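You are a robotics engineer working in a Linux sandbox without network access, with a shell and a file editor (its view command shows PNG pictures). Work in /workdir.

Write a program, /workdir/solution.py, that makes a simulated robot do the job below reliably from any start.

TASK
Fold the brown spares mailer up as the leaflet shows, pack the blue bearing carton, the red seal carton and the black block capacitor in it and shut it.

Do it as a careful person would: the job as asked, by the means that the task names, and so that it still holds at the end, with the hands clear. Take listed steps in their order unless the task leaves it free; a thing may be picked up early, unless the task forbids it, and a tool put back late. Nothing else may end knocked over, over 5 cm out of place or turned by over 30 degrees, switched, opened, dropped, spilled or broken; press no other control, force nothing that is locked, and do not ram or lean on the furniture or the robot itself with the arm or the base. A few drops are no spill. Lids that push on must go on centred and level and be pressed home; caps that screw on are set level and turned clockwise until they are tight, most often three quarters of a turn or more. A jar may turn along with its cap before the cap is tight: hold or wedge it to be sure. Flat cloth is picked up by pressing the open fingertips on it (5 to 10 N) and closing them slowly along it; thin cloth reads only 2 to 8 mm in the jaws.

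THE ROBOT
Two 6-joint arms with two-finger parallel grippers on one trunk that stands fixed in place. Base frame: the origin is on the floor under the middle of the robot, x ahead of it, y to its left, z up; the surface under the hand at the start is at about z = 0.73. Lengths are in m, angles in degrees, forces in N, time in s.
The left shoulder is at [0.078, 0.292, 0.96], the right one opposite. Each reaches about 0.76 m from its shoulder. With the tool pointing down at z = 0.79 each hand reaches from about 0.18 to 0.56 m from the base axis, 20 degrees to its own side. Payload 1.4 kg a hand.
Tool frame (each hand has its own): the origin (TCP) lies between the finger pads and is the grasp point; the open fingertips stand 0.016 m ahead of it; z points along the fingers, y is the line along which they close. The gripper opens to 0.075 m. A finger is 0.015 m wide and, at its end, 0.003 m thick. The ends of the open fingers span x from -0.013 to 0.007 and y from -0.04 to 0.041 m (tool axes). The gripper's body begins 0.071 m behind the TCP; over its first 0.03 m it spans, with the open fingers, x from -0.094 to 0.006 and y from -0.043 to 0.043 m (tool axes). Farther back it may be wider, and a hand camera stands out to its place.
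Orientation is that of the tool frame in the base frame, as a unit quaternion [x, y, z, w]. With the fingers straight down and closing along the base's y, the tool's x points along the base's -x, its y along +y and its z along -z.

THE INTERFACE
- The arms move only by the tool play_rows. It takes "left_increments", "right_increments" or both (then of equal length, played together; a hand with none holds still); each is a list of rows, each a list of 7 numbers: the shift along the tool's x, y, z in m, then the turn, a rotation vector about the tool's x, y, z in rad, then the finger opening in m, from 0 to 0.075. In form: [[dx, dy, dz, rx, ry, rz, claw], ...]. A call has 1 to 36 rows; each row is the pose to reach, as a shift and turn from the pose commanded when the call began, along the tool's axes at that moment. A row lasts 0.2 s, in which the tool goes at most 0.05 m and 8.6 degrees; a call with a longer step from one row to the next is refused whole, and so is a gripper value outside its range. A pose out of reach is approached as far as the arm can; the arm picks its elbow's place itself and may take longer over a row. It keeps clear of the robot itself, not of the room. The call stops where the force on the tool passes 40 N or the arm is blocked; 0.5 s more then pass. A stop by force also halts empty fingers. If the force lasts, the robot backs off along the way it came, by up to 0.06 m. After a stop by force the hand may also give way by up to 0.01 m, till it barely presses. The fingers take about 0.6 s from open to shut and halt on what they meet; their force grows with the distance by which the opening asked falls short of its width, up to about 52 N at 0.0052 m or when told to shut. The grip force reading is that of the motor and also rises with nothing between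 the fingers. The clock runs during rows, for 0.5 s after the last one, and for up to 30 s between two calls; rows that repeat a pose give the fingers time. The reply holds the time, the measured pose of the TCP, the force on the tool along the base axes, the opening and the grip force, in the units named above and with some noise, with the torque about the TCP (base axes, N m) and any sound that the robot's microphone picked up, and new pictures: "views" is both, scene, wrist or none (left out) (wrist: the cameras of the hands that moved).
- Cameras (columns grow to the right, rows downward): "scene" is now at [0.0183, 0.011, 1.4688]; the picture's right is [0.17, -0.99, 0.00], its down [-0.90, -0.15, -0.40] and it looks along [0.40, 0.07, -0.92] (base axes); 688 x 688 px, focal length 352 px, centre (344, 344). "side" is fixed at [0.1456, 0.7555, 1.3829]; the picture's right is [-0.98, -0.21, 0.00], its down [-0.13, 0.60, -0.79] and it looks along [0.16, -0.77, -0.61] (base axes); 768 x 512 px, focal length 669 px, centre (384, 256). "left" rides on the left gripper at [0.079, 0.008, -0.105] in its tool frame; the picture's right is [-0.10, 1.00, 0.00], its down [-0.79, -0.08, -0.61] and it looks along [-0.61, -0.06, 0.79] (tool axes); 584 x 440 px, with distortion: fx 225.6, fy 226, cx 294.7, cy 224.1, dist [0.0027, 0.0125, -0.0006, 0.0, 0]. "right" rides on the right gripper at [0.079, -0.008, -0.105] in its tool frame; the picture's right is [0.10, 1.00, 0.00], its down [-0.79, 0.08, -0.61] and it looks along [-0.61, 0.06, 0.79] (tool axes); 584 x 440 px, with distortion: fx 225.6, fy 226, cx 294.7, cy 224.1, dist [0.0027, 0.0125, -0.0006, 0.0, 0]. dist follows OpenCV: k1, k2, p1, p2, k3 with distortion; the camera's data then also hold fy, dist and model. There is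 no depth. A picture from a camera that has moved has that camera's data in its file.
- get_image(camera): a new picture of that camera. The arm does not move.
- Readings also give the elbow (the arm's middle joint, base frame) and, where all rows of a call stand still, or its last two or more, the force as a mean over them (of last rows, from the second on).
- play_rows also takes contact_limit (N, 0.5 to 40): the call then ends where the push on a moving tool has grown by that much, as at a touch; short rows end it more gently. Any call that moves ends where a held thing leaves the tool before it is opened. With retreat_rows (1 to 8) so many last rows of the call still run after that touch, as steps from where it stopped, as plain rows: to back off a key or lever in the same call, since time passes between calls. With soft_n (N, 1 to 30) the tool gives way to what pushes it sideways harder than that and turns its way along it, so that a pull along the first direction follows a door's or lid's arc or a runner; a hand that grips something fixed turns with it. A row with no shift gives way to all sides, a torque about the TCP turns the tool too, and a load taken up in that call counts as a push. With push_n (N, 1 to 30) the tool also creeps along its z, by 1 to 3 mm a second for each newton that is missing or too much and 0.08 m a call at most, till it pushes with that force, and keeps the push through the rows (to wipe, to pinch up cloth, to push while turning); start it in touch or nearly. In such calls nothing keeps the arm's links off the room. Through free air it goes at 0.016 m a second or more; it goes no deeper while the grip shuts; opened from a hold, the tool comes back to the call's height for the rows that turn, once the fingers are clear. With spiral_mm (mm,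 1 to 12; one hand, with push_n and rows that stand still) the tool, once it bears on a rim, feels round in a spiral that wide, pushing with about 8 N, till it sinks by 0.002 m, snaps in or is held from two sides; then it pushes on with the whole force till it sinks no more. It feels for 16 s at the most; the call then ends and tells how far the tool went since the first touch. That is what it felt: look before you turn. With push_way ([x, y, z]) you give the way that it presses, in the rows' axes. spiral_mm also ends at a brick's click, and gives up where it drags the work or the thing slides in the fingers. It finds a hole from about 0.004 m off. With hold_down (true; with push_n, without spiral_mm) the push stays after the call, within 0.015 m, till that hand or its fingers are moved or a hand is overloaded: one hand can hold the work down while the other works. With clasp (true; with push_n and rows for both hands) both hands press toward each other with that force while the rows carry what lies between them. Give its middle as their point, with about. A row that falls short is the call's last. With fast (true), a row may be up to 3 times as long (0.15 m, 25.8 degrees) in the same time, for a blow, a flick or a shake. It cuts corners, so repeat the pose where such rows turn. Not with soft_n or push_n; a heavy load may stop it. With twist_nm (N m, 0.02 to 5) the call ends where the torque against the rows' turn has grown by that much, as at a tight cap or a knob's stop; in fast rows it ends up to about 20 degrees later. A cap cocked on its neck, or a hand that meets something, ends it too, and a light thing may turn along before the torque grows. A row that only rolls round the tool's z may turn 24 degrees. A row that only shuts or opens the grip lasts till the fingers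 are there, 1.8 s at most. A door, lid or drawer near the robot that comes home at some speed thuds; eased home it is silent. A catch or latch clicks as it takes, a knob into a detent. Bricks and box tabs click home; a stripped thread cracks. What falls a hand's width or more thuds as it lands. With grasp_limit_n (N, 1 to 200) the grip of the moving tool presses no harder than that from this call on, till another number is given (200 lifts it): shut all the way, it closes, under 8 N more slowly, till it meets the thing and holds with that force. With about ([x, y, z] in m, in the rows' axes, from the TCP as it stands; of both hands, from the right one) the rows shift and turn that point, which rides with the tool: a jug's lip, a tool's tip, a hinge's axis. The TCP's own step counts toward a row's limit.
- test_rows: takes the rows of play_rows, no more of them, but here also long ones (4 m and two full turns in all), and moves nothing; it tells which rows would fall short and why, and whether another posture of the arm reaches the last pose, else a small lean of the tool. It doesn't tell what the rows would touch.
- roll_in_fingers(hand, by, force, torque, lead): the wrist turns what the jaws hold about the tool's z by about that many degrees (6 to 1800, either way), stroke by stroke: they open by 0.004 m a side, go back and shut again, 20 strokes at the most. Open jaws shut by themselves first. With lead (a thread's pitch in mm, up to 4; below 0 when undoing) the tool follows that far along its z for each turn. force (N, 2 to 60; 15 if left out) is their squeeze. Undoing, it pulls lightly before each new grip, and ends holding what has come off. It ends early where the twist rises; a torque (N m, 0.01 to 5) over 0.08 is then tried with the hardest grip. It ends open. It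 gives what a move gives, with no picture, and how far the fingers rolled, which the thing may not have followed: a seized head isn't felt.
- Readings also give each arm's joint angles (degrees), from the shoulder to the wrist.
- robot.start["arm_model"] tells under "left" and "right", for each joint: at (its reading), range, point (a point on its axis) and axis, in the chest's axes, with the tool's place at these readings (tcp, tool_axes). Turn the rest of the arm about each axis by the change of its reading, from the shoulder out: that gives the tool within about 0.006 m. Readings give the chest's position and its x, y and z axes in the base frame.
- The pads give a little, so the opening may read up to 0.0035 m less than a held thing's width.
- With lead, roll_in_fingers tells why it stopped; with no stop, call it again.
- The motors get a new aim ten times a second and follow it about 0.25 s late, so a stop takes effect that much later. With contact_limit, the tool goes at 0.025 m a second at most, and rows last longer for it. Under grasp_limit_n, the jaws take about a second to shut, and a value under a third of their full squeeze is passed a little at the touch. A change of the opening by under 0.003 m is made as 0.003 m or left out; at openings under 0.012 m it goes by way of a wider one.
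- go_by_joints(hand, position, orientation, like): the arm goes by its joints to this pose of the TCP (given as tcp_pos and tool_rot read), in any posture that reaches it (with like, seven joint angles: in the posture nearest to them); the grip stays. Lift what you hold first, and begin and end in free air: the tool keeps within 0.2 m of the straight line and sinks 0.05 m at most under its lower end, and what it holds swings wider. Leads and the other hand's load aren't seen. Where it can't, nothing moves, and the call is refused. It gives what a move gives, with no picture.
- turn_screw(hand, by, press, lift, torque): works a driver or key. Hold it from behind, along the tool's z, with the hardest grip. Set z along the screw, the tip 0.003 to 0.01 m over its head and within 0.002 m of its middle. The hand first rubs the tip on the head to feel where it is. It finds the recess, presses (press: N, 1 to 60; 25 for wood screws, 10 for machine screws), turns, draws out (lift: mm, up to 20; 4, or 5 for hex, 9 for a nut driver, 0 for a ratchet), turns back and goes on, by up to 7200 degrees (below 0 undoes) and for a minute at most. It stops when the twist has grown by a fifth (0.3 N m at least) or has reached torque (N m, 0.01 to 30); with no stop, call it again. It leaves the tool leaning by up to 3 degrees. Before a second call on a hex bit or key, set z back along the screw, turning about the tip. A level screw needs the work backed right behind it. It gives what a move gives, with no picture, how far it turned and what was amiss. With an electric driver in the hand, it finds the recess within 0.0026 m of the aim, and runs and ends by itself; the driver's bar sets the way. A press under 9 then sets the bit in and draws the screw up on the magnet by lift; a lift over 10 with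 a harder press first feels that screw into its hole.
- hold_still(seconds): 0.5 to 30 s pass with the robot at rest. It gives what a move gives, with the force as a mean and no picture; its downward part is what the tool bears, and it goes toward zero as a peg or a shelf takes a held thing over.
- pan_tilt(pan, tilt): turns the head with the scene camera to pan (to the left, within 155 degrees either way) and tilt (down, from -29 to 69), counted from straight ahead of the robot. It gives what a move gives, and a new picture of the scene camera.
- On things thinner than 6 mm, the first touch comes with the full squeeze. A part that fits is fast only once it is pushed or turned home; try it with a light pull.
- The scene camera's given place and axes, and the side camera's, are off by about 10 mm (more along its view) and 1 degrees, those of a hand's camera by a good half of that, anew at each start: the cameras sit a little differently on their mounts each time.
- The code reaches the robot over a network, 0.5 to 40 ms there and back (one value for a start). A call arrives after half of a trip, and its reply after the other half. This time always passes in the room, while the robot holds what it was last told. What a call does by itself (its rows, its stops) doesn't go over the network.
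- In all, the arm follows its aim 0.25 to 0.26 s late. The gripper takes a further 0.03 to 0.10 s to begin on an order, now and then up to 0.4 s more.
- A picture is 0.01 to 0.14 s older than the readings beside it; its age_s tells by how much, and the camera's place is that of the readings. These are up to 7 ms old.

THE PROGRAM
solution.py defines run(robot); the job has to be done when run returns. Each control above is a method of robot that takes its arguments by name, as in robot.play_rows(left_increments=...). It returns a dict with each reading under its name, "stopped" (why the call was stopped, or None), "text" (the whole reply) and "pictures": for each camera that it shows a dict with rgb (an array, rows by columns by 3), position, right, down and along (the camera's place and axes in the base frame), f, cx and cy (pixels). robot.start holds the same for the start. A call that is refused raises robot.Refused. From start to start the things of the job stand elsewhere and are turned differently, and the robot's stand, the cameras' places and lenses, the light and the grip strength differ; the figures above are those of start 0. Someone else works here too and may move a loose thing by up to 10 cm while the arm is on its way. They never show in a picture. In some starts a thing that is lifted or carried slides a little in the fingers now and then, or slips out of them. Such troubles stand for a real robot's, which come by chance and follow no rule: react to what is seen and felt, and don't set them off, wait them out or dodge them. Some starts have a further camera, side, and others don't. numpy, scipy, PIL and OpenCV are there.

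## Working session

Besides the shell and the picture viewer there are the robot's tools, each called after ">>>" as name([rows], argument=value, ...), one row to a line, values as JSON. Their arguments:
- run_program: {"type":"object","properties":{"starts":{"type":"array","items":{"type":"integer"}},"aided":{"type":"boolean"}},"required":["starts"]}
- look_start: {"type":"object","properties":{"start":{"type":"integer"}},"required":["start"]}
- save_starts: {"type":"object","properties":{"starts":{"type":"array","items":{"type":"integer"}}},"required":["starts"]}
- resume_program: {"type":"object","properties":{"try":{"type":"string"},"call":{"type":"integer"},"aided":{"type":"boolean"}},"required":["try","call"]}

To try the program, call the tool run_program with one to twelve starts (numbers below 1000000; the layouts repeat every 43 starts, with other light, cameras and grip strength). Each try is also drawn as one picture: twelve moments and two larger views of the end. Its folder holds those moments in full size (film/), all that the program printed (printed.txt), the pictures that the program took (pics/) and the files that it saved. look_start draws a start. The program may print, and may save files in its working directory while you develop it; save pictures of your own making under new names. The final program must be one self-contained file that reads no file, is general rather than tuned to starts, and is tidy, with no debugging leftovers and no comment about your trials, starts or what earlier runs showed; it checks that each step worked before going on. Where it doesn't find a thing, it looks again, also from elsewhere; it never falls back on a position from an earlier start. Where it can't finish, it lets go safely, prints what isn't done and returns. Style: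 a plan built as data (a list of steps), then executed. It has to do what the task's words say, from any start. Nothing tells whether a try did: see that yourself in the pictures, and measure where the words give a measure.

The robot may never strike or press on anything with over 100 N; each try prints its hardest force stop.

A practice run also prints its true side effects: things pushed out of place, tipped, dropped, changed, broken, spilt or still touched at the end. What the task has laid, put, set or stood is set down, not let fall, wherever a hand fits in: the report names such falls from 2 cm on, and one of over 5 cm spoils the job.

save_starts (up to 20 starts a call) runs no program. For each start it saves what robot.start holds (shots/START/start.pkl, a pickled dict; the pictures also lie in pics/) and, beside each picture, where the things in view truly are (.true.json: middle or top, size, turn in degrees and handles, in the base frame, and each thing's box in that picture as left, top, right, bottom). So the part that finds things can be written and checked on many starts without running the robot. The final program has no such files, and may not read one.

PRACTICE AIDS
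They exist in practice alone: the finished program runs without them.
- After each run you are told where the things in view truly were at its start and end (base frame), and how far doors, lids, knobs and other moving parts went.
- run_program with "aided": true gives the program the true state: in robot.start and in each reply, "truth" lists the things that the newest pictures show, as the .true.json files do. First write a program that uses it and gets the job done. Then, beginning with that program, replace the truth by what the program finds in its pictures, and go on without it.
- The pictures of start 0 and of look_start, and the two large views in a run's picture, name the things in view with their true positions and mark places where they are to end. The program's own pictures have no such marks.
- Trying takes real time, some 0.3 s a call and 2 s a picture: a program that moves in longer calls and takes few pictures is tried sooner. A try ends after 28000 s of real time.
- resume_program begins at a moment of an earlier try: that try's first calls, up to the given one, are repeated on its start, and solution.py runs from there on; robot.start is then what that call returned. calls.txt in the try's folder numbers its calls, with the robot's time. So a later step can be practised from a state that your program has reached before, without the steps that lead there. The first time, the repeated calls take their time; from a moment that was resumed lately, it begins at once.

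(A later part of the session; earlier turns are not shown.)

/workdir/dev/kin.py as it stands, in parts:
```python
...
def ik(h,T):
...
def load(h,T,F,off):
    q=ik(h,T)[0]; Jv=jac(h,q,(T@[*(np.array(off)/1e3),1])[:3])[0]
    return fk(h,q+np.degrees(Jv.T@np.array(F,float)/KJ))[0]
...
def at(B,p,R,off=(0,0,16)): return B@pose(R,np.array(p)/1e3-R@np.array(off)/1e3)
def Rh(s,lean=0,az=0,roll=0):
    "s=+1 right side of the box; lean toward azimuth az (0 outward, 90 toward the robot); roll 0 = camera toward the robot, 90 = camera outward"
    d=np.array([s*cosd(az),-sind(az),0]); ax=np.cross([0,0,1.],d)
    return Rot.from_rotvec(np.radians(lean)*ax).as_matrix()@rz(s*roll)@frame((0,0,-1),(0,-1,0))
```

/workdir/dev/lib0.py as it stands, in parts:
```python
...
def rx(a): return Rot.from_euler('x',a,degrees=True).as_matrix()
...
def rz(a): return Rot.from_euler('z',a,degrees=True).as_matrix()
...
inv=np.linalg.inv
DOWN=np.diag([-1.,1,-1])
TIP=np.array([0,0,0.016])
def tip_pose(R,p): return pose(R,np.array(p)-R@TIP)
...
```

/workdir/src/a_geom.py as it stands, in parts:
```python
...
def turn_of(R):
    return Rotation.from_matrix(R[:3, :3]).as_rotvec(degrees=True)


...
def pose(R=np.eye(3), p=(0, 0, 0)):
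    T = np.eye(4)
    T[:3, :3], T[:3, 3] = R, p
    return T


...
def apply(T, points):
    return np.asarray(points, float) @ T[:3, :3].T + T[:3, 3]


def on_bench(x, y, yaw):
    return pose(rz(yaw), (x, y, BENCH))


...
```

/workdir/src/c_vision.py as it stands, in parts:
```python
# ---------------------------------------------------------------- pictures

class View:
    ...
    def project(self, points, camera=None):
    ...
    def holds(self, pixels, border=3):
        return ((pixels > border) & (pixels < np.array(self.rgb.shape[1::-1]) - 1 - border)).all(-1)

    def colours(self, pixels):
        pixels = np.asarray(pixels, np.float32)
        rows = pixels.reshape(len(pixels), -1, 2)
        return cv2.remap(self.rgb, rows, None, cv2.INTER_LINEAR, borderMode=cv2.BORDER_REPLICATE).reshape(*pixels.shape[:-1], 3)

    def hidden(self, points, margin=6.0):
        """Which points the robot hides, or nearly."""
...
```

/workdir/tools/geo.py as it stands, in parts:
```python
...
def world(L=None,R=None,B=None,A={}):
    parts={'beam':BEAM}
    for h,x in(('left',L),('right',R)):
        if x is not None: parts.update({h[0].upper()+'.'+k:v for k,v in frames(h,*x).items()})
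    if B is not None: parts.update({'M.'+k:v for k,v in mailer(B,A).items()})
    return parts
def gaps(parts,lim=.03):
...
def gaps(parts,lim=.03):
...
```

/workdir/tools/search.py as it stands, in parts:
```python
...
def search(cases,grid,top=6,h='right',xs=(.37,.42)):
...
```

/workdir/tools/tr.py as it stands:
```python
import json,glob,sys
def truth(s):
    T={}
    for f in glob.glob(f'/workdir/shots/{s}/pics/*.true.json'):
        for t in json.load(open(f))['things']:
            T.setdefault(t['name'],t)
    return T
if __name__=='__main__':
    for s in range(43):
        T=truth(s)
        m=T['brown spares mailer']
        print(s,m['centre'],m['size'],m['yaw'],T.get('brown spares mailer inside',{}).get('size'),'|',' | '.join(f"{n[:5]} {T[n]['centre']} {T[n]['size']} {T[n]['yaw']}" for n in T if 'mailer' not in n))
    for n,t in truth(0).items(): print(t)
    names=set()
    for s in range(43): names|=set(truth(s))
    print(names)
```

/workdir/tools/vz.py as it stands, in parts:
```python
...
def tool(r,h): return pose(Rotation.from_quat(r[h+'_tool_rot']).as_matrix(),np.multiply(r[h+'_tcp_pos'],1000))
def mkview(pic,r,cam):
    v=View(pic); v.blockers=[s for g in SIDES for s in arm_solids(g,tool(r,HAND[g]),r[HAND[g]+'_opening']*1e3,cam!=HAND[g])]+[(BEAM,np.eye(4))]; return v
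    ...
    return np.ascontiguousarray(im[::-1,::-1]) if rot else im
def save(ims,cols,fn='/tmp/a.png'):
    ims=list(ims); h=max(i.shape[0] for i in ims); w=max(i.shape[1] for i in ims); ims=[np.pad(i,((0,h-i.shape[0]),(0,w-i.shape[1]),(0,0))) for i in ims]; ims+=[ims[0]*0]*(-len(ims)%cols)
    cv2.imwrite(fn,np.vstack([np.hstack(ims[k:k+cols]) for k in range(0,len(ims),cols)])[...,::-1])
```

View /workdir/start0/pics/000_scene.png

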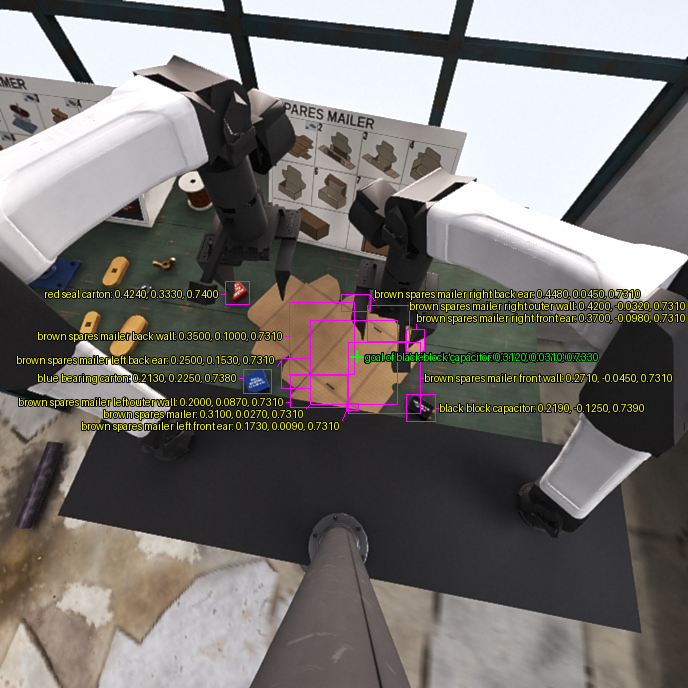

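```bash
cd /workdir && tail -n 14 runs/043_start29/solution.py; echo; tail -n 8 runs/034_start29/solution.py; grep -n "def hold_pose" -A3 runs/043_start29/solution.py runs/034_start29/solution.py; for r in 022 025 026; do echo "## $r"; cat runs/${r}_start29/printed.txt; done; cat tools/geo.py | head -80
```

```text
        s.go(h,[(s.ears_pose(g,-5,65,92),.032),s.ears_pose(g,14,26,92)]); s.look('at')
        s.go(h,(s.ears_pose(g,14,26,91),.014)); s.go(h,(s.ears_pose(g,14,26,90),0),grasp_limit_n=6); s.look('light')
        for y,z,F in((12,18,3),(9,10,6)): s.go(h,s.ears_pose(g,y,z,F=F),v=.03,hold=1); s.look('drag')
        s.go(h,(None,0.),grasp_limit_n=200); s.go(h,s.ears_pose(g,7,8,F=3)); s.look('hard')
def run(robot):
    b=resumed(robot,'034_start29',119); J=Job(b)
    J.back_ear(1); J.front_ear(1,168); J.swap(1); J.back_ear(-1); J.front_ear(-1,165)
    J.go('left',J.ears_pose(-1,-30,150,100)); J.erect(-1); J.go('left',(None,.03)); J.drag(-1)
    if J.A['b']<84: return
    J.unhold(1); J.look('front free'); J.under(1); J.raise_(1); J.over(1)
    if b.r['right_opening']>.011 or J.A['or']<80: return
    J.go('left',(None,.016)); J.go('left',[b.cmd['left']@pose(p=(0,0,-.12)),J.park('left')]); J.look('ears free')
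    J.under(-1); J.raise_(-1); J.over(-1)
    b.move(left=(None,.04),right=(None,.04)); b.move(**{h:[b.cmd[h]@pose(p=(0,0,-.1)),J.park(h)] for h in SIGN}); J.look('free')

            return s.T(h,spot(k,W,(*p,-d)),Rh(g,*(np.array(ori)*(1-u)+u*np.array(ori2))),gain*effort(k,W,p))
        for a,e in((10,70),(90,top)): s.go(h,[Q(q) for q in range(a,e+1,20)],v=.08); s.look('ear')
        s.go(h,[Q(top-35,14,0),Q(top-70,18,0),s.T(h,(g*190,-20,90),Rh(g,*ori2))]); s.look('ear rest')
def run(robot):
    b=resumed(robot,'031_start29',94); J=Job(b)
    J.go('left',J.hold_pose(-1,88)); J.carry(-1,.31); J.back(-1,152,72); J.carry(-1,.385,F=14)
    J.back_ear(1); J.front_ear(1); J.go('right',J.park('right'))
    J.swap(1); J.back_ear(-1); J.front_ear(-1)
runs/043_start29/solution.py:158:    def hold_pose(s,g,a=89,F=0,up=0,r=32,tilt=0):
runs/043_start29/solution.py-159-        X,L={1:(57,27),-1:(49,36)}[g]; p=np.array((g*(X+(r-32)*.5),-51.6-r*cosd(a),1.5+r*sind(a))); c=np.array((g*93,0,0)); Q=ry(g*tilt)
runs/043_start29/solution.py-160-        return s.T(HAND_OF[g],c+Q@(p-c)+[0,0,up],Q@rx(90-a)@Rh(g,L,0,90),(0,0,-F))
runs/043_start29/solution.py-161-    def hold(s,g,F=14):
--
runs/034_start29/solution.py:158:    def hold_pose(s,g,a=89,F=0,up=0,r=32,tilt=0):
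runs/034_start29/solution.py-159-        p=np.array((g*(49+(r-32)*.6),-51.6-r*cosd(a),1.5+r*sind(a))); c=np.array((g*93,0,0)); Q=ry(g*tilt)
runs/034_start29/solution.py-160-        return s.T(HAND_OF[g],c+Q@(p-c)+[0,0,up],Q@rx(90-a)@Rh(g,36,0,90),(0,0,-F))
runs/034_start29/solution.py-161-    def hold(s,g,F=14):
## 022
down wall 0.0 O [ -77.7 -119.2   -2.2] I [-78.3 -44.6  -0.5] F [-1.9  2.2 22. ] op 0.0746 0.0
R [  78.5 -129.8    3. ] [  8.8 -15.9  30.1]
shift wall 0.0 O [ -78.8 -122.    -2.6] I [-80.4 -47.5  -2.3] F [-1.3  3.6 20.7] op 0.0746 0.1
squeeze wall 0.0 O [ -78.3 -120.2   -2.3] I [-79.5 -50.2  -2.5] F [-1.6  0.1 22.8] op 0.07 6.3
1 wall 0.0 O [ -78.3 -120.5   -1.5] I [-79.3 -53.8  -1.8] F [ 0.3  0.4 15.7] op 0.0667 6.3
5 wall 3.2 O [ -79.4 -119.3    2.3] I [-80.8 -52.7  -1.6] F [-0.3 -1.6 16.7] op 0.0667 6.3
9.5 wall 8.6 O [ -79.3 -118.2    8.5] I [-80.6 -52.1  -0.9] F [-0.1 -2.1 18.2] op 0.0667 5.2
under [  78.7 -111.1    4.8] [ 0.2 -1.1  0.7] 8.6
lift [  82.5 -106.4   13.7] [-1.  -2.5 -3.7] 8.8
## 025
r down wall 8.5 O [  79.9 -123.1    0.9] I [ 80.2 -48.5   1.5] F [ 1.4 -2.2 22.4] op 0.0746 0.1 box [0.418, -0.002, 0.731] -88.0 0
r squeeze wall 8.7 O [  79.8 -117.8    0.4] I [ 80.  -50.5   1.4] F [ 1.7 -2.4 21.9] op 0.0673 10.3 box [0.418, -0.002, 0.731] -88.0 0
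r L off wall 8.7 O [  79.9 -117.9    0.5] I [ 80.1 -50.6   1.5] F [ 2.9 -3.2 23.8] op 0.0673 10.1 box [0.418, -0.002, 0.731] -88.0 0
r 10 wall 20.1 O [  81.5 -114.7   12.8] I [ 81.7 -48.9   2.1] F [ 0.1 -1.3 19.6] op 0.0667 7.7 box [0.418, -0.002, 0.731] -88.0 0
r 20 wall 31.4 O [  81.5 -109.5   23.6] I [ 81.5 -47.8   2.3] F [ 0.2 -0.2 20.1] op 0.0653 7.9 box [0.418, -0.002, 0.731] -88.0 0
r 30 wall 42.5 O [  81.6 -103.5   33. ] I [ 81.4 -47.5   1.9] F [ 0.2  0.2 19.9] op 0.064 5.4 box [0.418, -0.002, 0.731] -88.0 0
r 10 wall 21.3 O [  80.  -115.2   13.7] I [ 80.  -51.6   1.8] F [ 1.4 -0.2 22.8] op 0.0647 10.3 box [0.418, -0.002, 0.732] -88.0 0
r 40 wall 50.5 O [ 81.5 -97.1  39.8] I [ 81.1 -52.6   2.8] F [-0.3  0.7 17.6] op 0.0578 17.9 box [0.419, -0.002, 0.731] -88.0 0
r 15 wall 26.3 O [  80.1 -111.4   18.8] I [ 80.  -55.9   2.8] F [ 1.3 -0.2 23.4] op 0.0578 9.7 box [0.42, -0.002, 0.732] -88.0 0
STOP stopped in row 8 (right hand): the force on the tool passed its limit at 47 N (the readings are from after the stop); the commanded pose is now the measured one []
r 50 wall 57.9 O [ 73.6 -90.4  49.4] I [ 74.5 -51.8   6.9] F [ 0.4 -0.4  4.5] op 0.0574 4.8 box [0.426, 0.001, 0.732] -92.0 0
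r 25 wall 36.1 O [  78.6 -104.3   27.6] I [ 77.5 -53.6   3. ] F [-1.1  0.1 24.9] op 0.0564 5.3 box [0.421, 0.003, 0.732] -88.0 0
r open wall 23.8 O [  79.6 -115.6   34.5] I [ 78.6 -49.6   1.3] F [ 0.2 -0.4 27.2] op 0.0739 0.1 box [0.421, 0.003, 0.732] -88.0 0
## 026
l down wall 23.8 I [-79.3 -48.9  -2.4] F [-1.7 -2.1 22.3] op 0.0746 0.1 [0.423, 0.004, 0.732] -88.0 0
l 24 wall 49.9 I [-78.7 -54.5   0.4] F [-1.1  0.6 27.5] op 0.0561 7.4 [0.421, 0.004, 0.732] -88.0 0
r sq wall 49.9 I [ 84.4 -50.5  -3.6] F [ 3.3 -2.6 29.9] op 0.07 6.1 [0.421, 0.003, 0.731] -88.0 0
r L off wall 26.1 I [ 84.  -51.6  -3.5] F [ 4.2 -2.7 30.5] op 0.0667 5.6 [0.42, 0.003, 0.732] -88.0 0
r grip 20 wall 44.4 I [ 84.1 -58.3  -3.5] F [ 3.6 -1.6 28.9] op 0.0469 9.8 [0.419, 0.003, 0.732] -88.0 0
r grip 200 wall 82.2 I [ 82.5 -63.3  -1.8] F [ 3.8  0.9 24.9] op 0.0023 53.9 [0.419, 0.003, 0.732] -89.0 0
STOP stopped in row 1 (right hand): the force on the tool passed its limit at 51 N (the readings are from after the stop); the commanded pose is now the measured one []
r open wall 41.5 I [ 78.6 -56.6   3.3] F [ 3.5 -3.6 28.7] op 0.0647 0.2 [0.419, 0.004, 0.732] -89.0 0
r pinch wall 89.8 I [ 36.4 -57.    0.4] F [-4.4 -1.3 20.8] op 0.0023 54.0 [0.417, 0.004, 0.731] -89.0 0
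r 90 wall 90.0 I [ 36.4 -57.2   0.4] F [-3.6 -1.4 20.6] op 0.002 54.2 [0.417, 0.004, 0.731] -89.0 0
r   at 90 wall 90.1 I [ 36.4 -57.2   0.4] F [-3.8 -1.4 20.5] op 0.002 53.6 [0.417, 0.004, 0.731] -89.0 0
  rest 49.7
r 105 wall 103.2 I [ 36.6 -54.7   0.8] F [-1.9 -1.9 18.9] op 0.0023 53.9 [0.419, 0.004, 0.731] -89.0 0
r   at 90 wall 90.0 I [ 36.3 -55.5   1.5] F [-4.3 -0.4 20. ] op 0.002 53.8 [0.419, 0.004, 0.732] -89.0 0
  rest 54.6
r 120 wall 108.9 I [ 35.6 -43.7  -0.9] F [-3.8 -6.4 30.9] op 0.0026 54.4 [0.434, 0.007, 0.731] -91.0 0
r   at 90 wall 86.4 I [ 34.3 -46.6   1.3] F [-2.5  1.4 19.6] op 0.002 53.9 [0.43, 0.005, 0.732] -89.0 0
  rest 58.7
STOP stopped in row 7 (right hand): the force on the tool passed its limit at 42 N (the readings are from after the stop); the commanded pose is now the measured one []
r 130 wall 105.8 I [ 43.4 -53.2  11.1] F [-0.3 -2.6 16.2] op 0.0026 53.6 [0.421, 0.003, 0.736] -88.0 5
STOP stopped in row 3 (right hand): the force on the tool passed its limit at 40 N (the readings are from after the stop); the commanded pose is now the measured one []
r   at 90 wall 105.4 I [ 41.2 -53.5   6.2] F [ 1.3 -0.8  4.1] op 0.0023 53.9 [0.421, 0.003, 0.733] -88.0 2
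  rest 59.6
  >> right hand out of reach, approached as far as the arm can row 6 (row 6: joint 4 at its end (1 is at the shoulder); short by 0.003 m and 3.0 degrees)
STOP stopped in row 7 (right hand): the force on the tool passed its limit at 41 N (the readings are from after the stop); the commanded pose is now the measured one [('right hand out of reach, approached as far as the arm can', 'row 6 (row 6: joint 4 at its end (1 is at the shoulder); short by 0.003 m and 3.0 degrees)')]
r 140 wall 107.8 I [ 45.3 -54.8   9.4] F [-2.4 -2.2 15.4] op 0.0026 53.9 [0.417, -0.005, 0.735] -83.0 4
r   at 90 wall 92.7 I [ 38.  -61.3   1.8] F [ 1.8 -0.7 18.9] op 0.0023 53.9 [0.413, -0.004, 0.731] -86.0 0
  rest 60.6
  >> right hand out of reach, approached as far as the arm can row 7 (row 7: joint 4 at its end (1 is at the shoulder); short by 0.005 m and 4.0 degrees)
STOP stopped in row 8 (right hand): the force on the tool passed its limit at 44 N (the readings are from after the stop); the commanded pose is now the measured one [('right hand out of reach, approached as far as the arm can', 'row 7 (row 7: joint 4 at its end (1 is at the shoulder); short by 0.005 m and 4.0 degrees)')]
r 150 wall 109.6 I [ 54.3 -69.8  10.6] F [-0.3 -1.  16. ] op 0.0026 54.6 [0.404, -0.021, 0.736] -84.0 5
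r   at 90 wall 95.5 I [ 47.5 -74.    1.3] F [ 1.8 -1.5 23. ] op 0.0023 54.0 [0.4, -0.018, 0.732] -87.0 0
  rest 61.9
later 61.9
    {'front wall': 61.9, 'right front ear': 1.2} ([0.435, -0.012, 0.731], -87.0, 0)
"""offline clearance model: convex pieces of the arms, the beam and the mailer"""
import numpy as np, mujoco, cv2
from scipy.spatial import ConvexHull
exec(open('/workdir/dev/lib0.py').read()); exec(open('/workdir/dev/kin.py').read())
def boxv(x,y,z): return np.array([(a,b,c) for a in x for b in y for c in z],float)
def cyl(ax,c,r,lo,hi,n=14):
    t=np.linspace(0,2*np.pi,n,endpoint=False); P=[]
    for h in(lo,hi):
        for a in t:
            p=[c[0]+r*np.cos(a),c[1]+r*np.sin(a)]; p.insert(ax,h); P.append(p)
    return np.array(P)
def slab(rows): return np.array([(x,y,z) for z,x0,x1,t in rows for x in(x0,x1) for y in(0,t)],float)
FING=[slab([(16,-7,6.5,3),(0,-17,7,5),(-10,-27,7,7)]),slab([(-10,-27,7,7),(-30,-46,7,15),(-42,-60,7,20)]),slab([(-42,-60,7,20),(-52,-77,7,24)]),slab([(-52,-77,7,24),(-58,-96,7,25),(-71,-96,7,25)])]
HAND={'plate':boxv((-97,10),(-50,50),(-90,-71)),'body':cyl(2,(-44,0),31,-200,-90),'bump':boxv((-96,-70),(-16,16),(-121,-90)),'stalk':boxv((-15,80),(-10,10),(-134,-122)),'cam':boxv((66,103),(-22,22),(-140,-102))}
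# link4 frame: origin W, z=u, y=n, x=a5(-x is where the motor sticks out)
L4={'m5':np.vstack([cyl(0,(0,0),32,-92,-36),boxv((-92,-36),(-32,32),(-50,-49))]),'m4':np.vstack([cyl(1,(0,-74),36,-38,38),boxv((-40,30),(-38,38),(-45,-44))])}
ARM={'fore':cyl(2,(0,0),42,-20,230)}
def frames(h,T,op):
    q=ik(h,T)[0]; _,P,A=fk(h,q); n=A[1]; u=unit(P[4]-P[3]); f=unit(P[3]-P[2]); g=unit(P[2]-P[1])
    out={}
    for k,v in HAND.items(): out[k]=(v,T)
    for s in(1,-1):
        for i,v in enumerate(FING): out[f'f{"pm"[s<0]}{i}']=(v*[1,s,1],T@pose(p=(0,s*op/2,0)))
    F=pose(np.column_stack([np.cross(n,u),n,u]),P[4])
    for k,v in L4.items(): out[k]=(v,F)
    out['fore']=(ARM['fore'],pose(np.column_stack([np.cross(n,f),n,f]),P[2]))
    out['upper']=(cyl(2,(0,0),45,0,290),pose(np.column_stack([np.cross(n,g),n,g]),P[1]))
    return out
BEAM=(boxv((-80,155),(-430,430),(795,880)),np.eye(4))
def plate(pts): return np.array([(x,y,z) for x,y in pts for z in(-1.5,1.5)],float)
def hinge(p,ax,a): 
    R=Rot.from_rotvec(np.radians(a)*np.array(ax,float)).as_matrix(); p=np.array(p)/1e3; return pose(R,p-R@p)
def mailer(B,A={}):
    g=lambda k:A.get(k,0); O=B@pose(p=(0,0,.0015)); out={}
    rect=lambda x0,x1,y0,y1:plate([(x0,y0),(x1,y0),(x1,y1),(x0,y1)])
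    out['base']=(rect(-93.3,93.3,-51.6,51.6),O)
    for w,sy in(('f',-1),('b',1)):
        W=O@hinge((0,sy*51.6,0),(sy,0,0),g(w)); out[w]=(rect(-90,90,sy*51.6,sy*114.5),W)
        for k,sx in(('l',-1),('r',1)):
            out['e'+w+k]=(plate([(sx*x,sy*y) for x,y in((90,54),(137,55),(137,97),(112,110),(90,111))]),W@hinge((sx*90,0,0),(0,-sx,0),g('e'+w+k)))
    L=W@hinge((0,114.5,0),(1,0,0),g('lid')); out['lid']=(rect(-82.2,82.2,114.5,214),L)
    out['tuck']=(plate([(sx*x,y) for sx in(1,-1) for x,y in((77.5,214),(77.5,248),(71,263.5),(55.5,270))]),L@hinge((0,214,0),(1,0,0),g('tuck')))
    for k,sx in(('l',-1),('r',1)):
        out['w'+k]=(plate([(sx*x,y) for x,y in((82.2,116),(103,123),(122,138),(136,159),(136,187),(82.2,207))]),L@hinge((sx*82.2,0,0),(0,-sx,0),g('w'+k)))
        S=O@hinge((sx*93.3,0,0),(0,-sx,0),g('o'+k)); out['o'+k]=(rect(sx*93.3,sx*156.3,-51.6,51.6),S)
        S=S@hinge((sx*156.3,0,0),(0,-sx,0),g('t'+k)); out['t'+k]=(rect(sx*156.3,sx*163.1,-49,49),S)
        S=S@hinge((sx*163.1,0,0),(0,-sx,0),g('i'+k)); out['i'+k]=(plate([(sx*163.1,-48),(sx*224,-45.5),(sx*224,45.5),(sx*163.1,48)]),S)
    return out
_M={}
def scene(parts):
    key=tuple(parts)
    if key not in _M:
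        a=''.join(f'<mesh name="m{i}" vertex="{" ".join(map(str,(v/1e3).ravel()))}"/>' for i,(v,_) in enumerate(parts.values()))
        b=''.join(f'<body mocap="true"><geom type="mesh" mesh="m{i}"/></body>' for i in range(len(parts)))
        m=mujoco.MjModel.from_xml_string(f'<mujoco><asset>{a}</asset><worldbody>{b}</worldbody></mujoco>'); _M[key]=(m,mujoco.MjData(m))
    m,d=_M[key]
    for i,(_,T) in enumerate(parts.values()): d.mocap_pos[i]=T[:3,3]; d.mocap_quat[i]=np.roll(Rot.from_matrix(T[:3,:3]).as_quat(),1)
    mujoco.mj_kinematics(m,d); return m,d
def world(L=None,R=None,B=None,A={}):
    parts={'beam':BEAM}
    for h,x in(('left',L),('right',R)):
        if x is not None: parts.update({h[0].upper()+'.'+k:v for k,v in frames(h,*x).items()})
    if B is not None: parts.update({'M.'+k:v for k,v in mailer(B,A).items()})
    return parts
def gaps(parts,lim=.03):
    m,d=scene(parts); N=list(parts); out={}
    C=d.geom_xpos; rb=m.geom_rbound
    for i,a in enumerate(N):
        if a[:2] not in('L.','R.'): continue
        v,T=parts[a]; zmin=((v/1e3)@T[2,:3]+T[2,3]).min()-.73
        if zmin<lim and not a.endswith('0'): out[(a,'table')]=zmin
        for j,b in enumerate(N):
            if b[:2]==a[:2] or (b[:2]=='L.') or (b=='beam' and a.endswith('upper')): continue
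            if np.linalg.norm(C[i]-C[j])>rb[i]+rb[j]+lim: continue
            x=mujoco.mj_geomDistance(m,d,i,j,lim,None)
            if x<lim: out[(a,b)]=x
    return out
def report(parts,lim=.012):
    g=gaps(parts,lim); best={}
    for (a,b),x in g.items():
```

View /workdir/runs/044_start29/film.png

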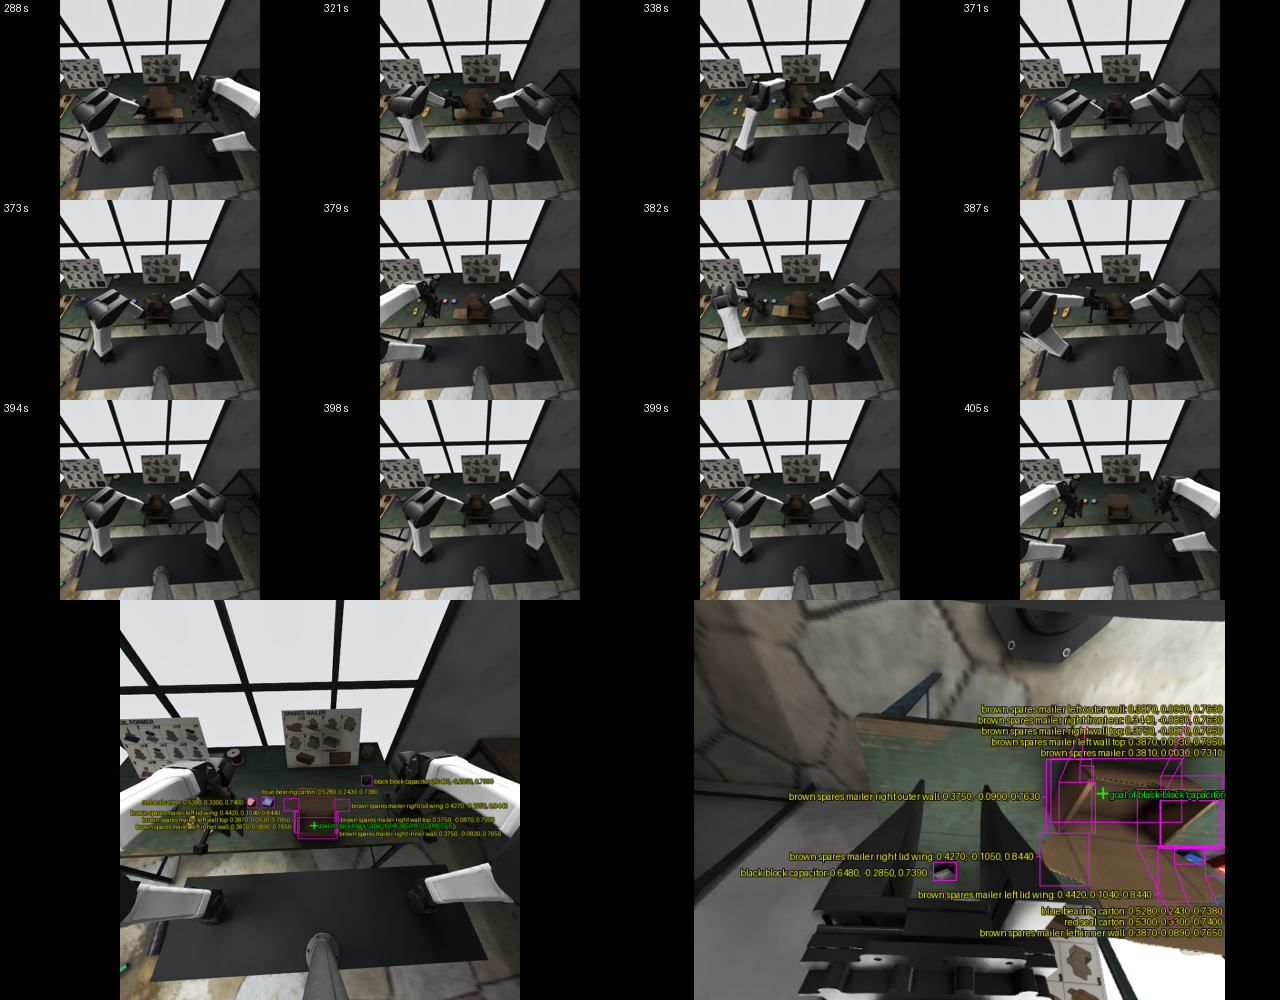

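```bash
cd /workdir && cat > /tmp/t7.py <<'E'
exec(open('/workdir/tools/vz.py').read())
TR={29:(420,-2,-89),13:(370,33,-99),17:(414,-34,-107),36:(461,-106,-93)}
for s in TR:
    log=pickle.load(open(f'/workdir/runs/060_start{s}/log.pkl','rb'))[0]
    for h in('left','right'):
        E=[];F=[]
        for n,kw,r,c in log:
            if h+'_increments' in kw and 'views' in kw:
                T=tool(r,h); C=c[h].copy(); C[:3,3]*=1e3; E.append(np.r_[apply(T,TIP)-apply(C,TIP),turn_of(T@inv(C))]); F.append(r[h+'_force'])
        print(s,h,np.mean(E,0),np.std(E,0),np.mean(F,0),np.std(F,0))
    B=on_bench(*TR[s]); X,Y=np.meshgrid(np.arange(-80,81,10),np.arange(-100,200,10)); P=apply(B,np.stack([X,Y,X*0+3],-1).reshape(-1,3)); H={}
    for cam,pic,r in pickle.load(open(f'/workdir/runs/060_start{s}/cal.pkl','rb')):
        v=mkview(pic,r,cam); uv=v.project(P); k=v.holds(uv)&~v.hidden(P); H.setdefault(cam,[]).append(v.colours(uv[k]) if k.any() else np.zeros((0,3)))
    for cam in H: c=np.vstack(H[cam]); print('   ',cam,np.percentile(hue(c),(10,50,90),0).T.ravel(),np.percentile(c[:,0],(10,50,90)))
print({k:v for k,v in r.items() if k!='truth'})
E
python3 /tmp/t7.py; python3 tools/tr.py | cut -c1-420 | head -5; python3 tools/tr.py | tail -1
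```

```text
29 left [-0.53  0.02 -0.24  0.08 -0.08 -0.09] [0.82 0.73 0.53 0.2  0.18 0.19] [-0.15  0.06 -0.13] [0.75 0.59 0.44]
29 right [-0.45  0.    0.22 -0.06  0.03  0.01] [0.8  0.85 1.35 0.2  0.16 0.22] [-0.3  -0.04 -0.04] [1.06 0.56 0.52]
    scene [0.17 0.18 0.19 0.31 0.33 0.35] [ 94.82 113.11 130.68]
    left [0.12 0.14 0.17 0.3  0.32 0.34] [150.35 180.78 198.89]
    right [0.15 0.18 0.21 0.32 0.34 0.35] [119.4  150.79 171.51]
13 left [-0.   -0.38  0.14  0.07 -0.05 -0.  ] [0.64 0.7  0.6  0.23 0.18 0.17] [-0.49  0.26 -0.32] [0.91 0.84 0.6 ]
13 right [ 0.24  0.43  0.2  -0.06 -0.03  0.08] [0.52 0.77 0.45 0.23 0.19 0.18] [-0.04 -0.11  0.1 ] [0.92 0.5  0.5 ]
    scene [0.18 0.2  0.22 0.3  0.33 0.35] [ 86.2  107.12 118.59]
    left [0.19 0.23 0.26 0.37 0.4  0.44] [130.62 165.98 190.16]
    right [0.21 0.25 0.28 0.36 0.39 0.42] [131.3  167.04 198.92]
17 left [ 0.05  0.02 -0.61  0.1   0.01 -0.02] [0.76 0.94 0.71 0.17 0.15 0.25] [ 0.16 -0.06  0.03] [0.8  0.51 0.52]
17 right [ 0.27 -0.01 -0.23  0.01 -0.04  0.06] [0.51 0.62 0.86 0.14 0.17 0.2 ] [-0.2  -0.04  0.04] [0.66 0.67 0.58]
    scene [0.28 0.29 0.31 0.38 0.4  0.42] [117.02 131.49 140.98]
    left [0.15 0.2  0.24 0.35 0.38 0.4 ] [155.7  178.16 202.19]
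    right [0.16 0.2  0.26 0.35 0.39 0.41] [158.34 192.39 209.64]
36 left [ 0.13  0.22  0.26  0.04 -0.05  0.03] [0.58 0.68 0.65 0.21 0.19 0.25] [-0.06 -0.06 -0.05] [0.93 0.53 0.58]
36 right [-0.21 -0.25  0.03 -0.1   0.04 -0.01] [0.77 1.03 0.63 0.19 0.13 0.24] [ 0.11 -0.26  0.01] [1.06 0.67 0.31]
    scene [0.2  0.22 0.23 0.33 0.36 0.37] [152.84 166.33 176.76]
    left [0.06 0.08 0.13 0.25 0.29 0.34] [159.23 177.48 197.95]
    right [0.1  0.11 0.18 0.24 0.27 0.36] [181.54 214.66 234.21]
{'stopped': None, 't': 85.5, 'left_tcp_pos': [0.2701, 0.3305, 0.986], 'left_tool_rot': [-0.003, 1.0, 0.003, 0.001], 'left_force': [0.1, 0.0, -0.2], 'left_torque': [0.01, 0.0, -0.02], 'left_opening': 0.0751, 'left_finger_force': 0.0, 'left_joint angles': [-6.7, -3.7, 0.0, 106.8, 76.7, 90.3, -6.3], 'left_elbow': [0.0632, 0.3, 1.223], 'right_tcp_pos': [0.271, -0.3279, 0.9836], 'right_tool_rot': [0.002, 1.0, -0.001, 0.0], 'right_force': [0.2, -0.8, 0.3], 'right_torque': [0.03, -0.04, 0.0], 'right_opening': 0.0751, 'right_finger_force': 0.1, 'right_joint angles': [-6.2, -3.4, 0.0, 107.1, 76.3, 90.1, -6.0], 'right_elbow': [0.0642, -0.3002, 1.2241], "right joints allow a turn about the tool's z of": [130.0, -120.0], 'chest position': [0.0001, -0.0001, 0.96], 'chest axes': [[1.0, 0.0, 0.0], [0.0, 1.0, 0.0], [0.0, 0.0, 1.0]], 'head pan, tilt': [-0.1, 58.0], 'taken': ''}
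0 [0.31, 0.027, 0.731] [0.186, 0.103, 0.003] -28.0 [0.142, 0.076] | blue  [0.213, 0.225, 0.738] [0.044, 0.044, 0.017] -56.0 | red s [0.424, 0.333, 0.74] [0.038, 0.038, 0.02] 143.0 | black [0.219, -0.125, 0.739] [0.048, 0.032, 0.019] -113.0
1 [0.464, -0.034, 0.731] [0.186, 0.103, 0.003] -136.0 [0.142, 0.076] | blue  [0.558, 0.194, 0.738] [0.044, 0.044, 0.017] -126.0 | red s [0.648, 0.232, 0.74] [0.038, 0.038, 0.02] -124.0 | black [0.427, -0.297, 0.739] [0.048, 0.032, 0.019] -13.0 | large [0.42, 0.44, 0.736] [0.104, 0.044, 0.013] -8.0 | small [0.43, 0.54, 0.736] [0.068, 0.026, 0.013] 8.0
2 [0.403, 0.047, 0.731] [0.186, 0.103, 0.003] 176.0 [0.142, 0.076] | blue  [0.493, 0.26, 0.738] [0.044, 0.044, 0.017] -147.0 | red s [0.365, 0.289, 0.74] [0.038, 0.038, 0.02] -107.0 | black [0.39, -0.307, 0.739] [0.048, 0.032, 0.019] 144.0
3 [0.405, -0.095, 0.731] [0.186, 0.103, 0.003] -55.0 [0.142, 0.076] | blue  [0.616, 0.19, 0.738] [0.044, 0.044, 0.017] 74.0 | red s [0.418, 0.234, 0.74] [0.038, 0.038, 0.02] 129.0 | black [0.382, -0.359, 0.739] [0.048, 0.032, 0.019] -150.0
4 [0.472, 0.034, 0.731] [0.186, 0.103, 0.003] 43.0 [0.142, 0.076] | blue  [0.61, 0.291, 0.738] [0.044, 0.044, 0.017] 53.0 | red s [0.694, 0.228, 0.74] [0.038, 0.038, 0.02] 86.0 | black [0.423, -0.204, 0.739] [0.048, 0.032, 0.019] 61.0
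{'brown spares mailer left back ear', 'brown spares mailer lid', 'brown spares mailer left wall top', 'brown spares mailer front wall', 'brown spares mailer inside', 'brown spares mailer left outer wall', 'brown spares mailer right back ear', 'brown spares mailer right outer wall', 'large former block', 'brown spares mailer right front ear', 'brown spares mailer right lid wing', 'brown spares mailer left front ear', 'small former block', 'brown spares mailer left lid wing', 'red seal carton', 'blue bearing carton', 'brown spares mailer right inner wall', 'brown spares mailer', 'steel clamp collar', 'brown spares mailer right wall top', 'brown spares mailer tuck flap', 'black block capacitor', 'brown spares mailer left inner wall', 'brown spares mailer back wall'}
```

```bash
cd /workdir && cat > /tmp/t8.py <<'E'
exec(open('/workdir/tools/vz.py').read())
sys.path.insert(0,'tools'); from tr import truth
S=4; X,Y=np.meshgrid(np.arange(860,60,-S),np.arange(680,-600,-S),indexing='ij'); P=np.stack([X,Y,X*0+BENCH],-1).reshape(-1,3)
ims=[]
for s in range(43):
    r=pickle.load(open(f'shots/{s}/start.pkl','rb')); im=np.zeros(X.shape+(3,)); 
    for cam in ('side','scene'):
        v=mkview(r['pictures'][cam],r,cam); uv=v.project(P); k=(v.holds(uv)&~v.hidden(P,4)).reshape(X.shape); c=v.colours(uv.reshape(*X.shape,2)); c=c*110/np.median(c[k].mean(-1))*.6
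        im[k]=c[k]
    im=np.clip(im,0,255).astype('uint8'); px=lambda x,y:(int((680-y)/S),int((860-x)/S))
    for n,t in truth(s).items():
        if 'mailer' not in n: cv2.circle(im,px(*np.multiply(t['centre'][:2],1000)),9,(255,255,0) if n[:3] in('blu','red','bla') else (255,0,255),1)
    for y in(300,-300): cv2.line(im,px(250,y),px(550,y),(0,255,255),1)
    cv2.drawMarker(im,px(385,0),(255,0,0)); cv2.putText(im,str(s),(5,20),0,.7,(255,255,255),2); ims.append(im)
save(ims[:24],4,'/tmp/a.png'); save(ims[24:],4,'/tmp/b.png')
E
python3 /tmp/t8.py
```

```text
(no output)
```

View /tmp/a.png

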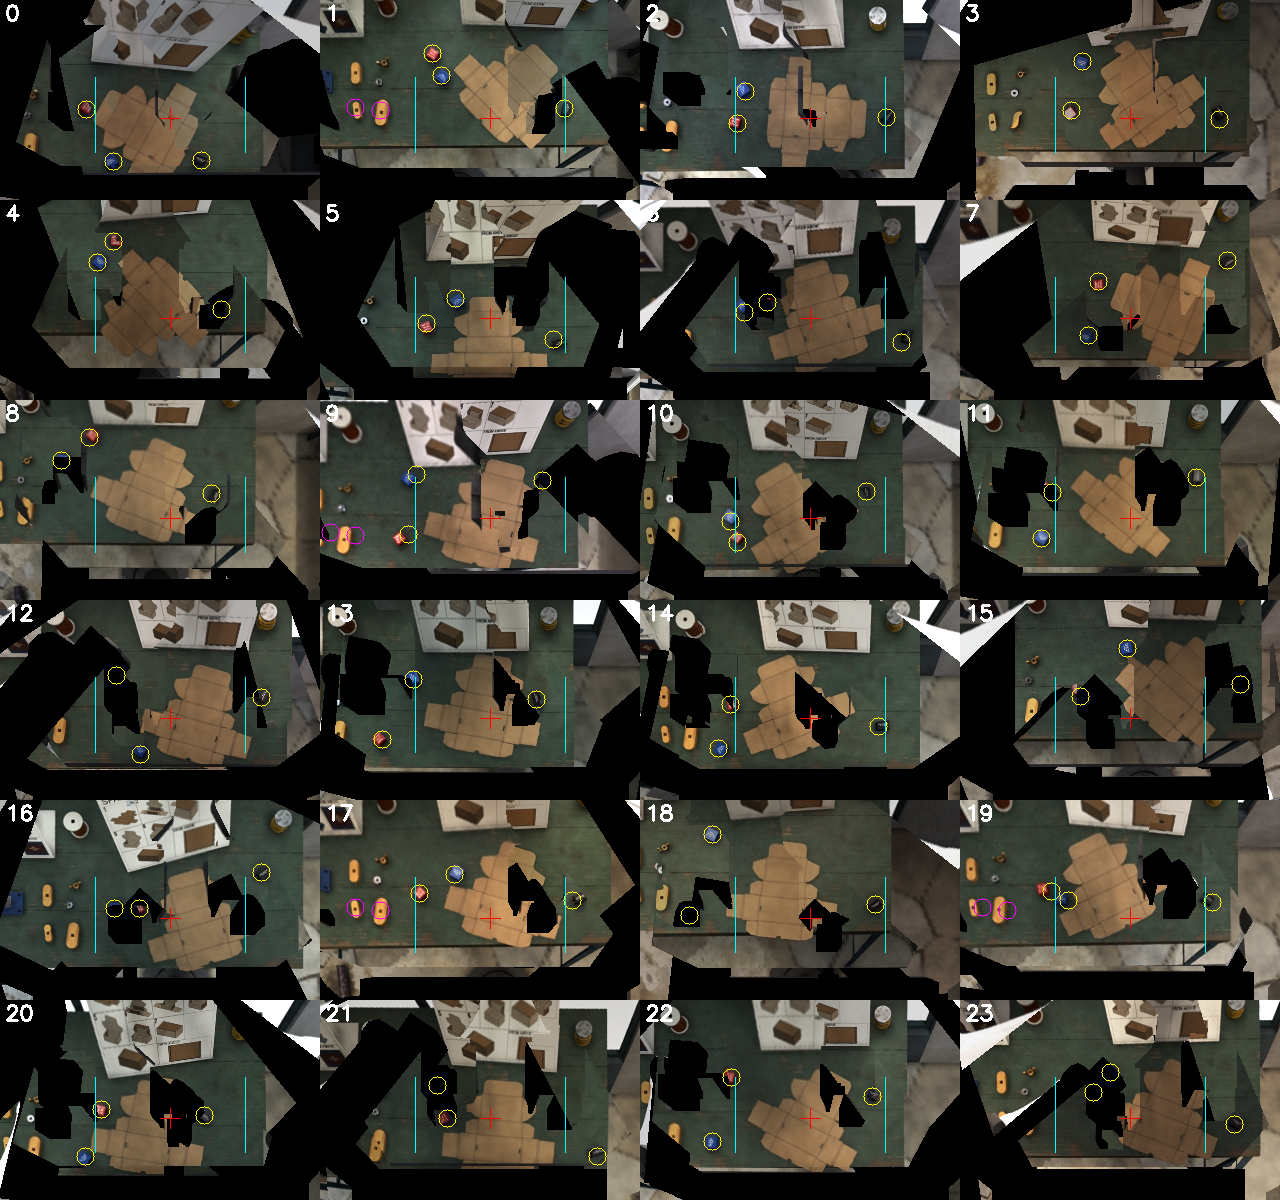

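View /tmp/b.png

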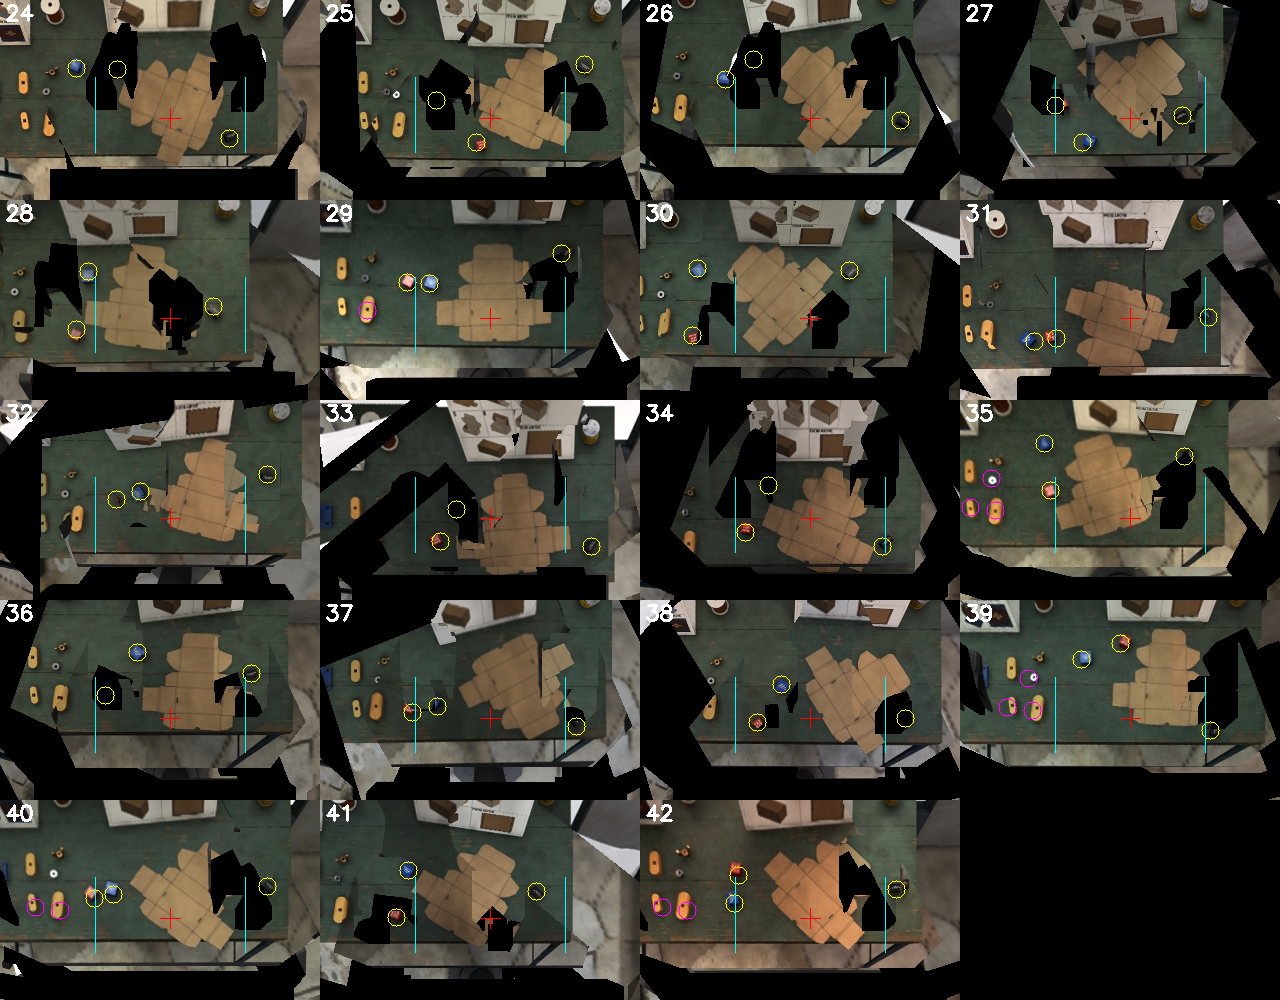

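```bash
cd /workdir && cat > /tmp/t9.py <<'E'
exec(open('/workdir/tools/search.py').read())
B=pose(rz(-90),(.385,0,.73)); A=dict(f=88,b=90,efl=90,efr=90,ebl=90,ebr=90,ol=90,tl=80,il=100,tr=80,ir=100); A['or']=90
for tilt in (26,30,34):
  for g,x,op in((-1,-37,.048),(-1,17,.042),(1,44,.036)):
    h=HAND_OF[g] if 'HAND_OF' in globals() else {1:'right',-1:'left'}[g]
    for y,z in((-60,110),(-12,80),(-2,45),(0,7)):
        T=at(B,(x,y,z),rx(tilt)@Rh(g)); pk=tip_pose(DOWN,[.27,.27*g,.93])
        W=world(*([(T,op),(pk,.075)] if g<0 else [(pk,.075),(T,op)]),B,A); G=gaps(W,.008)
        best={}
        for (a,b),d in G.items(): best[b]=min(best.get(b,(9,'')),(round(d*1e3),a))
        print(tilt,g,x,y,z,ik(h,T)[0].round(),best)
E
python3 /tmp/t9.py
```

```text
26 -1 -37 -60 110 [ 49.  18. 114.  31. 109.  46.] {}
26 -1 -37 -12 80 [ 44.  27. 108.  25. 108.  41.] {}
26 -1 -37 -2 45 [ 43.  33. 109.  19. 107.  40.] {'M.lid': (-2, 'L.fm3'), 'M.tuck': (3, 'L.fm3'), 'M.wl': (-2, 'L.fp3')}
26 -1 -37 0 7 [ 43.  38. 110.  12. 107.  40.] {'M.lid': (-4, 'L.fm3'), 'M.wl': (-4, 'L.fp3'), 'M.base': (1, 'L.fm0'), 'M.efl': (5, 'L.fp2'), 'M.tl': (1, 'L.fp2'), 'M.il': (-1, 'L.fp3'), 'M.ol': (6, 'L.fp3'), 'M.tuck': (4, 'L.m5')}
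26 -1 17 -60 110 [ 55.  26. 101.  37. 111.  52.] {}
26 -1 17 -12 80 [ 49.  35.  96.  32. 109.  46.] {}
26 -1 17 -2 45 [ 48.  40.  96.  26. 109.  45.] {'M.lid': (-2, 'L.fm3'), 'M.tuck': (3, 'L.fm3')}
26 -1 17 0 7 [ 48.  45.  98.  20. 109.  45.] {'M.lid': (-4, 'L.fm3'), 'M.base': (1, 'L.fm0'), 'M.tuck': (8, 'L.m5')}
26 1 44 -60 110 [ 49.  17. 115.  30. 109.  46.] {}
26 1 44 -12 80 [ 43.  26. 110.  24. 107.  40.] {}
26 1 44 -2 45 [ 42.  32. 111.  18. 107.  39.] {'M.lid': (-2, 'R.fm3'), 'M.tuck': (3, 'R.fm3'), 'M.wr': (-2, 'R.fm3')}
26 1 44 0 7 [ 42.  37. 112.  11. 107.  39.] {'M.lid': (-4, 'R.fm3'), 'M.wr': (-4, 'R.fm3'), 'M.base': (1, 'R.fm0'), 'M.efr': (4, 'R.fm2'), 'M.tr': (0, 'R.fm2'), 'M.ir': (-1, 'R.fm2'), 'M.or': (5, 'R.fm3'), 'M.tuck': (3, 'R.m5')}
30 -1 -37 -60 110 [ 51.  16. 117.  27. 113.  47.] {}
30 -1 -37 -12 80 [ 45.  25. 112.  20. 111.  41.] {}
30 -1 -37 -2 45 [ 44.  31. 113.  14. 110.  40.] {'M.lid': (6, 'L.fm3'), 'M.wl': (6, 'L.fp3')}
30 -1 -37 0 7 [ 44.  37. 114.   6. 110.  40.] {'M.base': (1, 'L.fm0'), 'M.efl': (4, 'L.fp2'), 'M.tl': (1, 'L.fp2'), 'M.il': (-1, 'L.fp3'), 'M.ol': (6, 'L.fp3'), 'M.lid': (4, 'L.fm3'), 'M.wl': (4, 'L.fp3')}
30 -1 17 -60 110 [ 56.  25. 104.  33. 115.  52.] {}
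30 -1 17 -12 80 [ 51.  33. 100.  27. 113.  47.] {}
30 -1 17 -2 45 [ 50.  38. 100.  21. 112.  45.] {'M.lid': (6, 'L.fm3')}
30 -1 17 0 7 [ 49.  43. 101.  15. 112.  45.] {'M.base': (1, 'L.fm0'), 'M.lid': (4, 'L.fm3')}
30 1 44 -60 110 [ 50.  15. 119.  26. 113.  46.] {}
30 1 44 -12 80 [ 45.  24. 114.  20. 111.  40.] {}
30 1 44 -2 45 [ 43.  30. 114.  13. 110.  39.] {'M.lid': (6, 'R.fm3'), 'M.wr': (6, 'R.fm3')}
30 1 44 0 7 [ 43.  36. 116.   5. 110.  39.] {'M.base': (1, 'R.fm0'), 'M.lid': (4, 'R.fm3'), 'M.efr': (3, 'R.fm2'), 'M.tr': (0, 'R.fm2'), 'M.ir': (-2, 'R.fm3'), 'M.or': (5, 'R.fm3'), 'M.wr': (4, 'R.fm3')}
34 -1 -37 -60 110 [ 53.  15. 120.  23. 116.  48.] {}
34 -1 -37 -12 80 [ 47.  24. 116.  15. 114.  41.] {}
34 -1 -37 -2 45 [ 46.  30. 117.   8. 114.  40.] {}
34 -1 -37 0 7 [ 45.  36. 118.   1. 113.  40.] {'M.base': (0, 'L.fm0'), 'M.efl': (3, 'L.fp3'), 'M.tl': (0, 'L.fp3'), 'M.il': (-1, 'L.fp3'), 'M.ol': (6, 'L.fp3'), 'M.f': (4, 'L.fm3')}
34 -1 17 -60 110 [ 58.  24. 108.  29. 118.  53.] {}
34 -1 17 -12 80 [ 52.  32. 103.  22. 116.  47.] {}
34 -1 17 -2 45 [ 51.  37. 104.  16. 116.  46.] {}
34 -1 17 0 7 [ 51.  42. 105.   9. 116.  45.] {'M.base': (0, 'L.fm0'), 'M.f': (4, 'L.fm3')}
34 1 44 -60 110 [ 52.  14. 122.  22. 116.  47.] {}
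34 1 44 -12 80 [ 46.  23. 118.  14. 114.  41.] {}
34 1 44 -2 45 [ 45.  29. 118.   7. 113.  39.] {}
34 1 44 0 7 [ 45.  35. 119.  -0. 113.  39.] {'M.base': (0, 'R.fm0'), 'M.f': (4, 'R.fm3'), 'M.efr': (2, 'R.fm3'), 'M.tr': (-1, 'R.fm3'), 'M.ir': (-2, 'R.fm3'), 'M.or': (5, 'R.fm3')}
```

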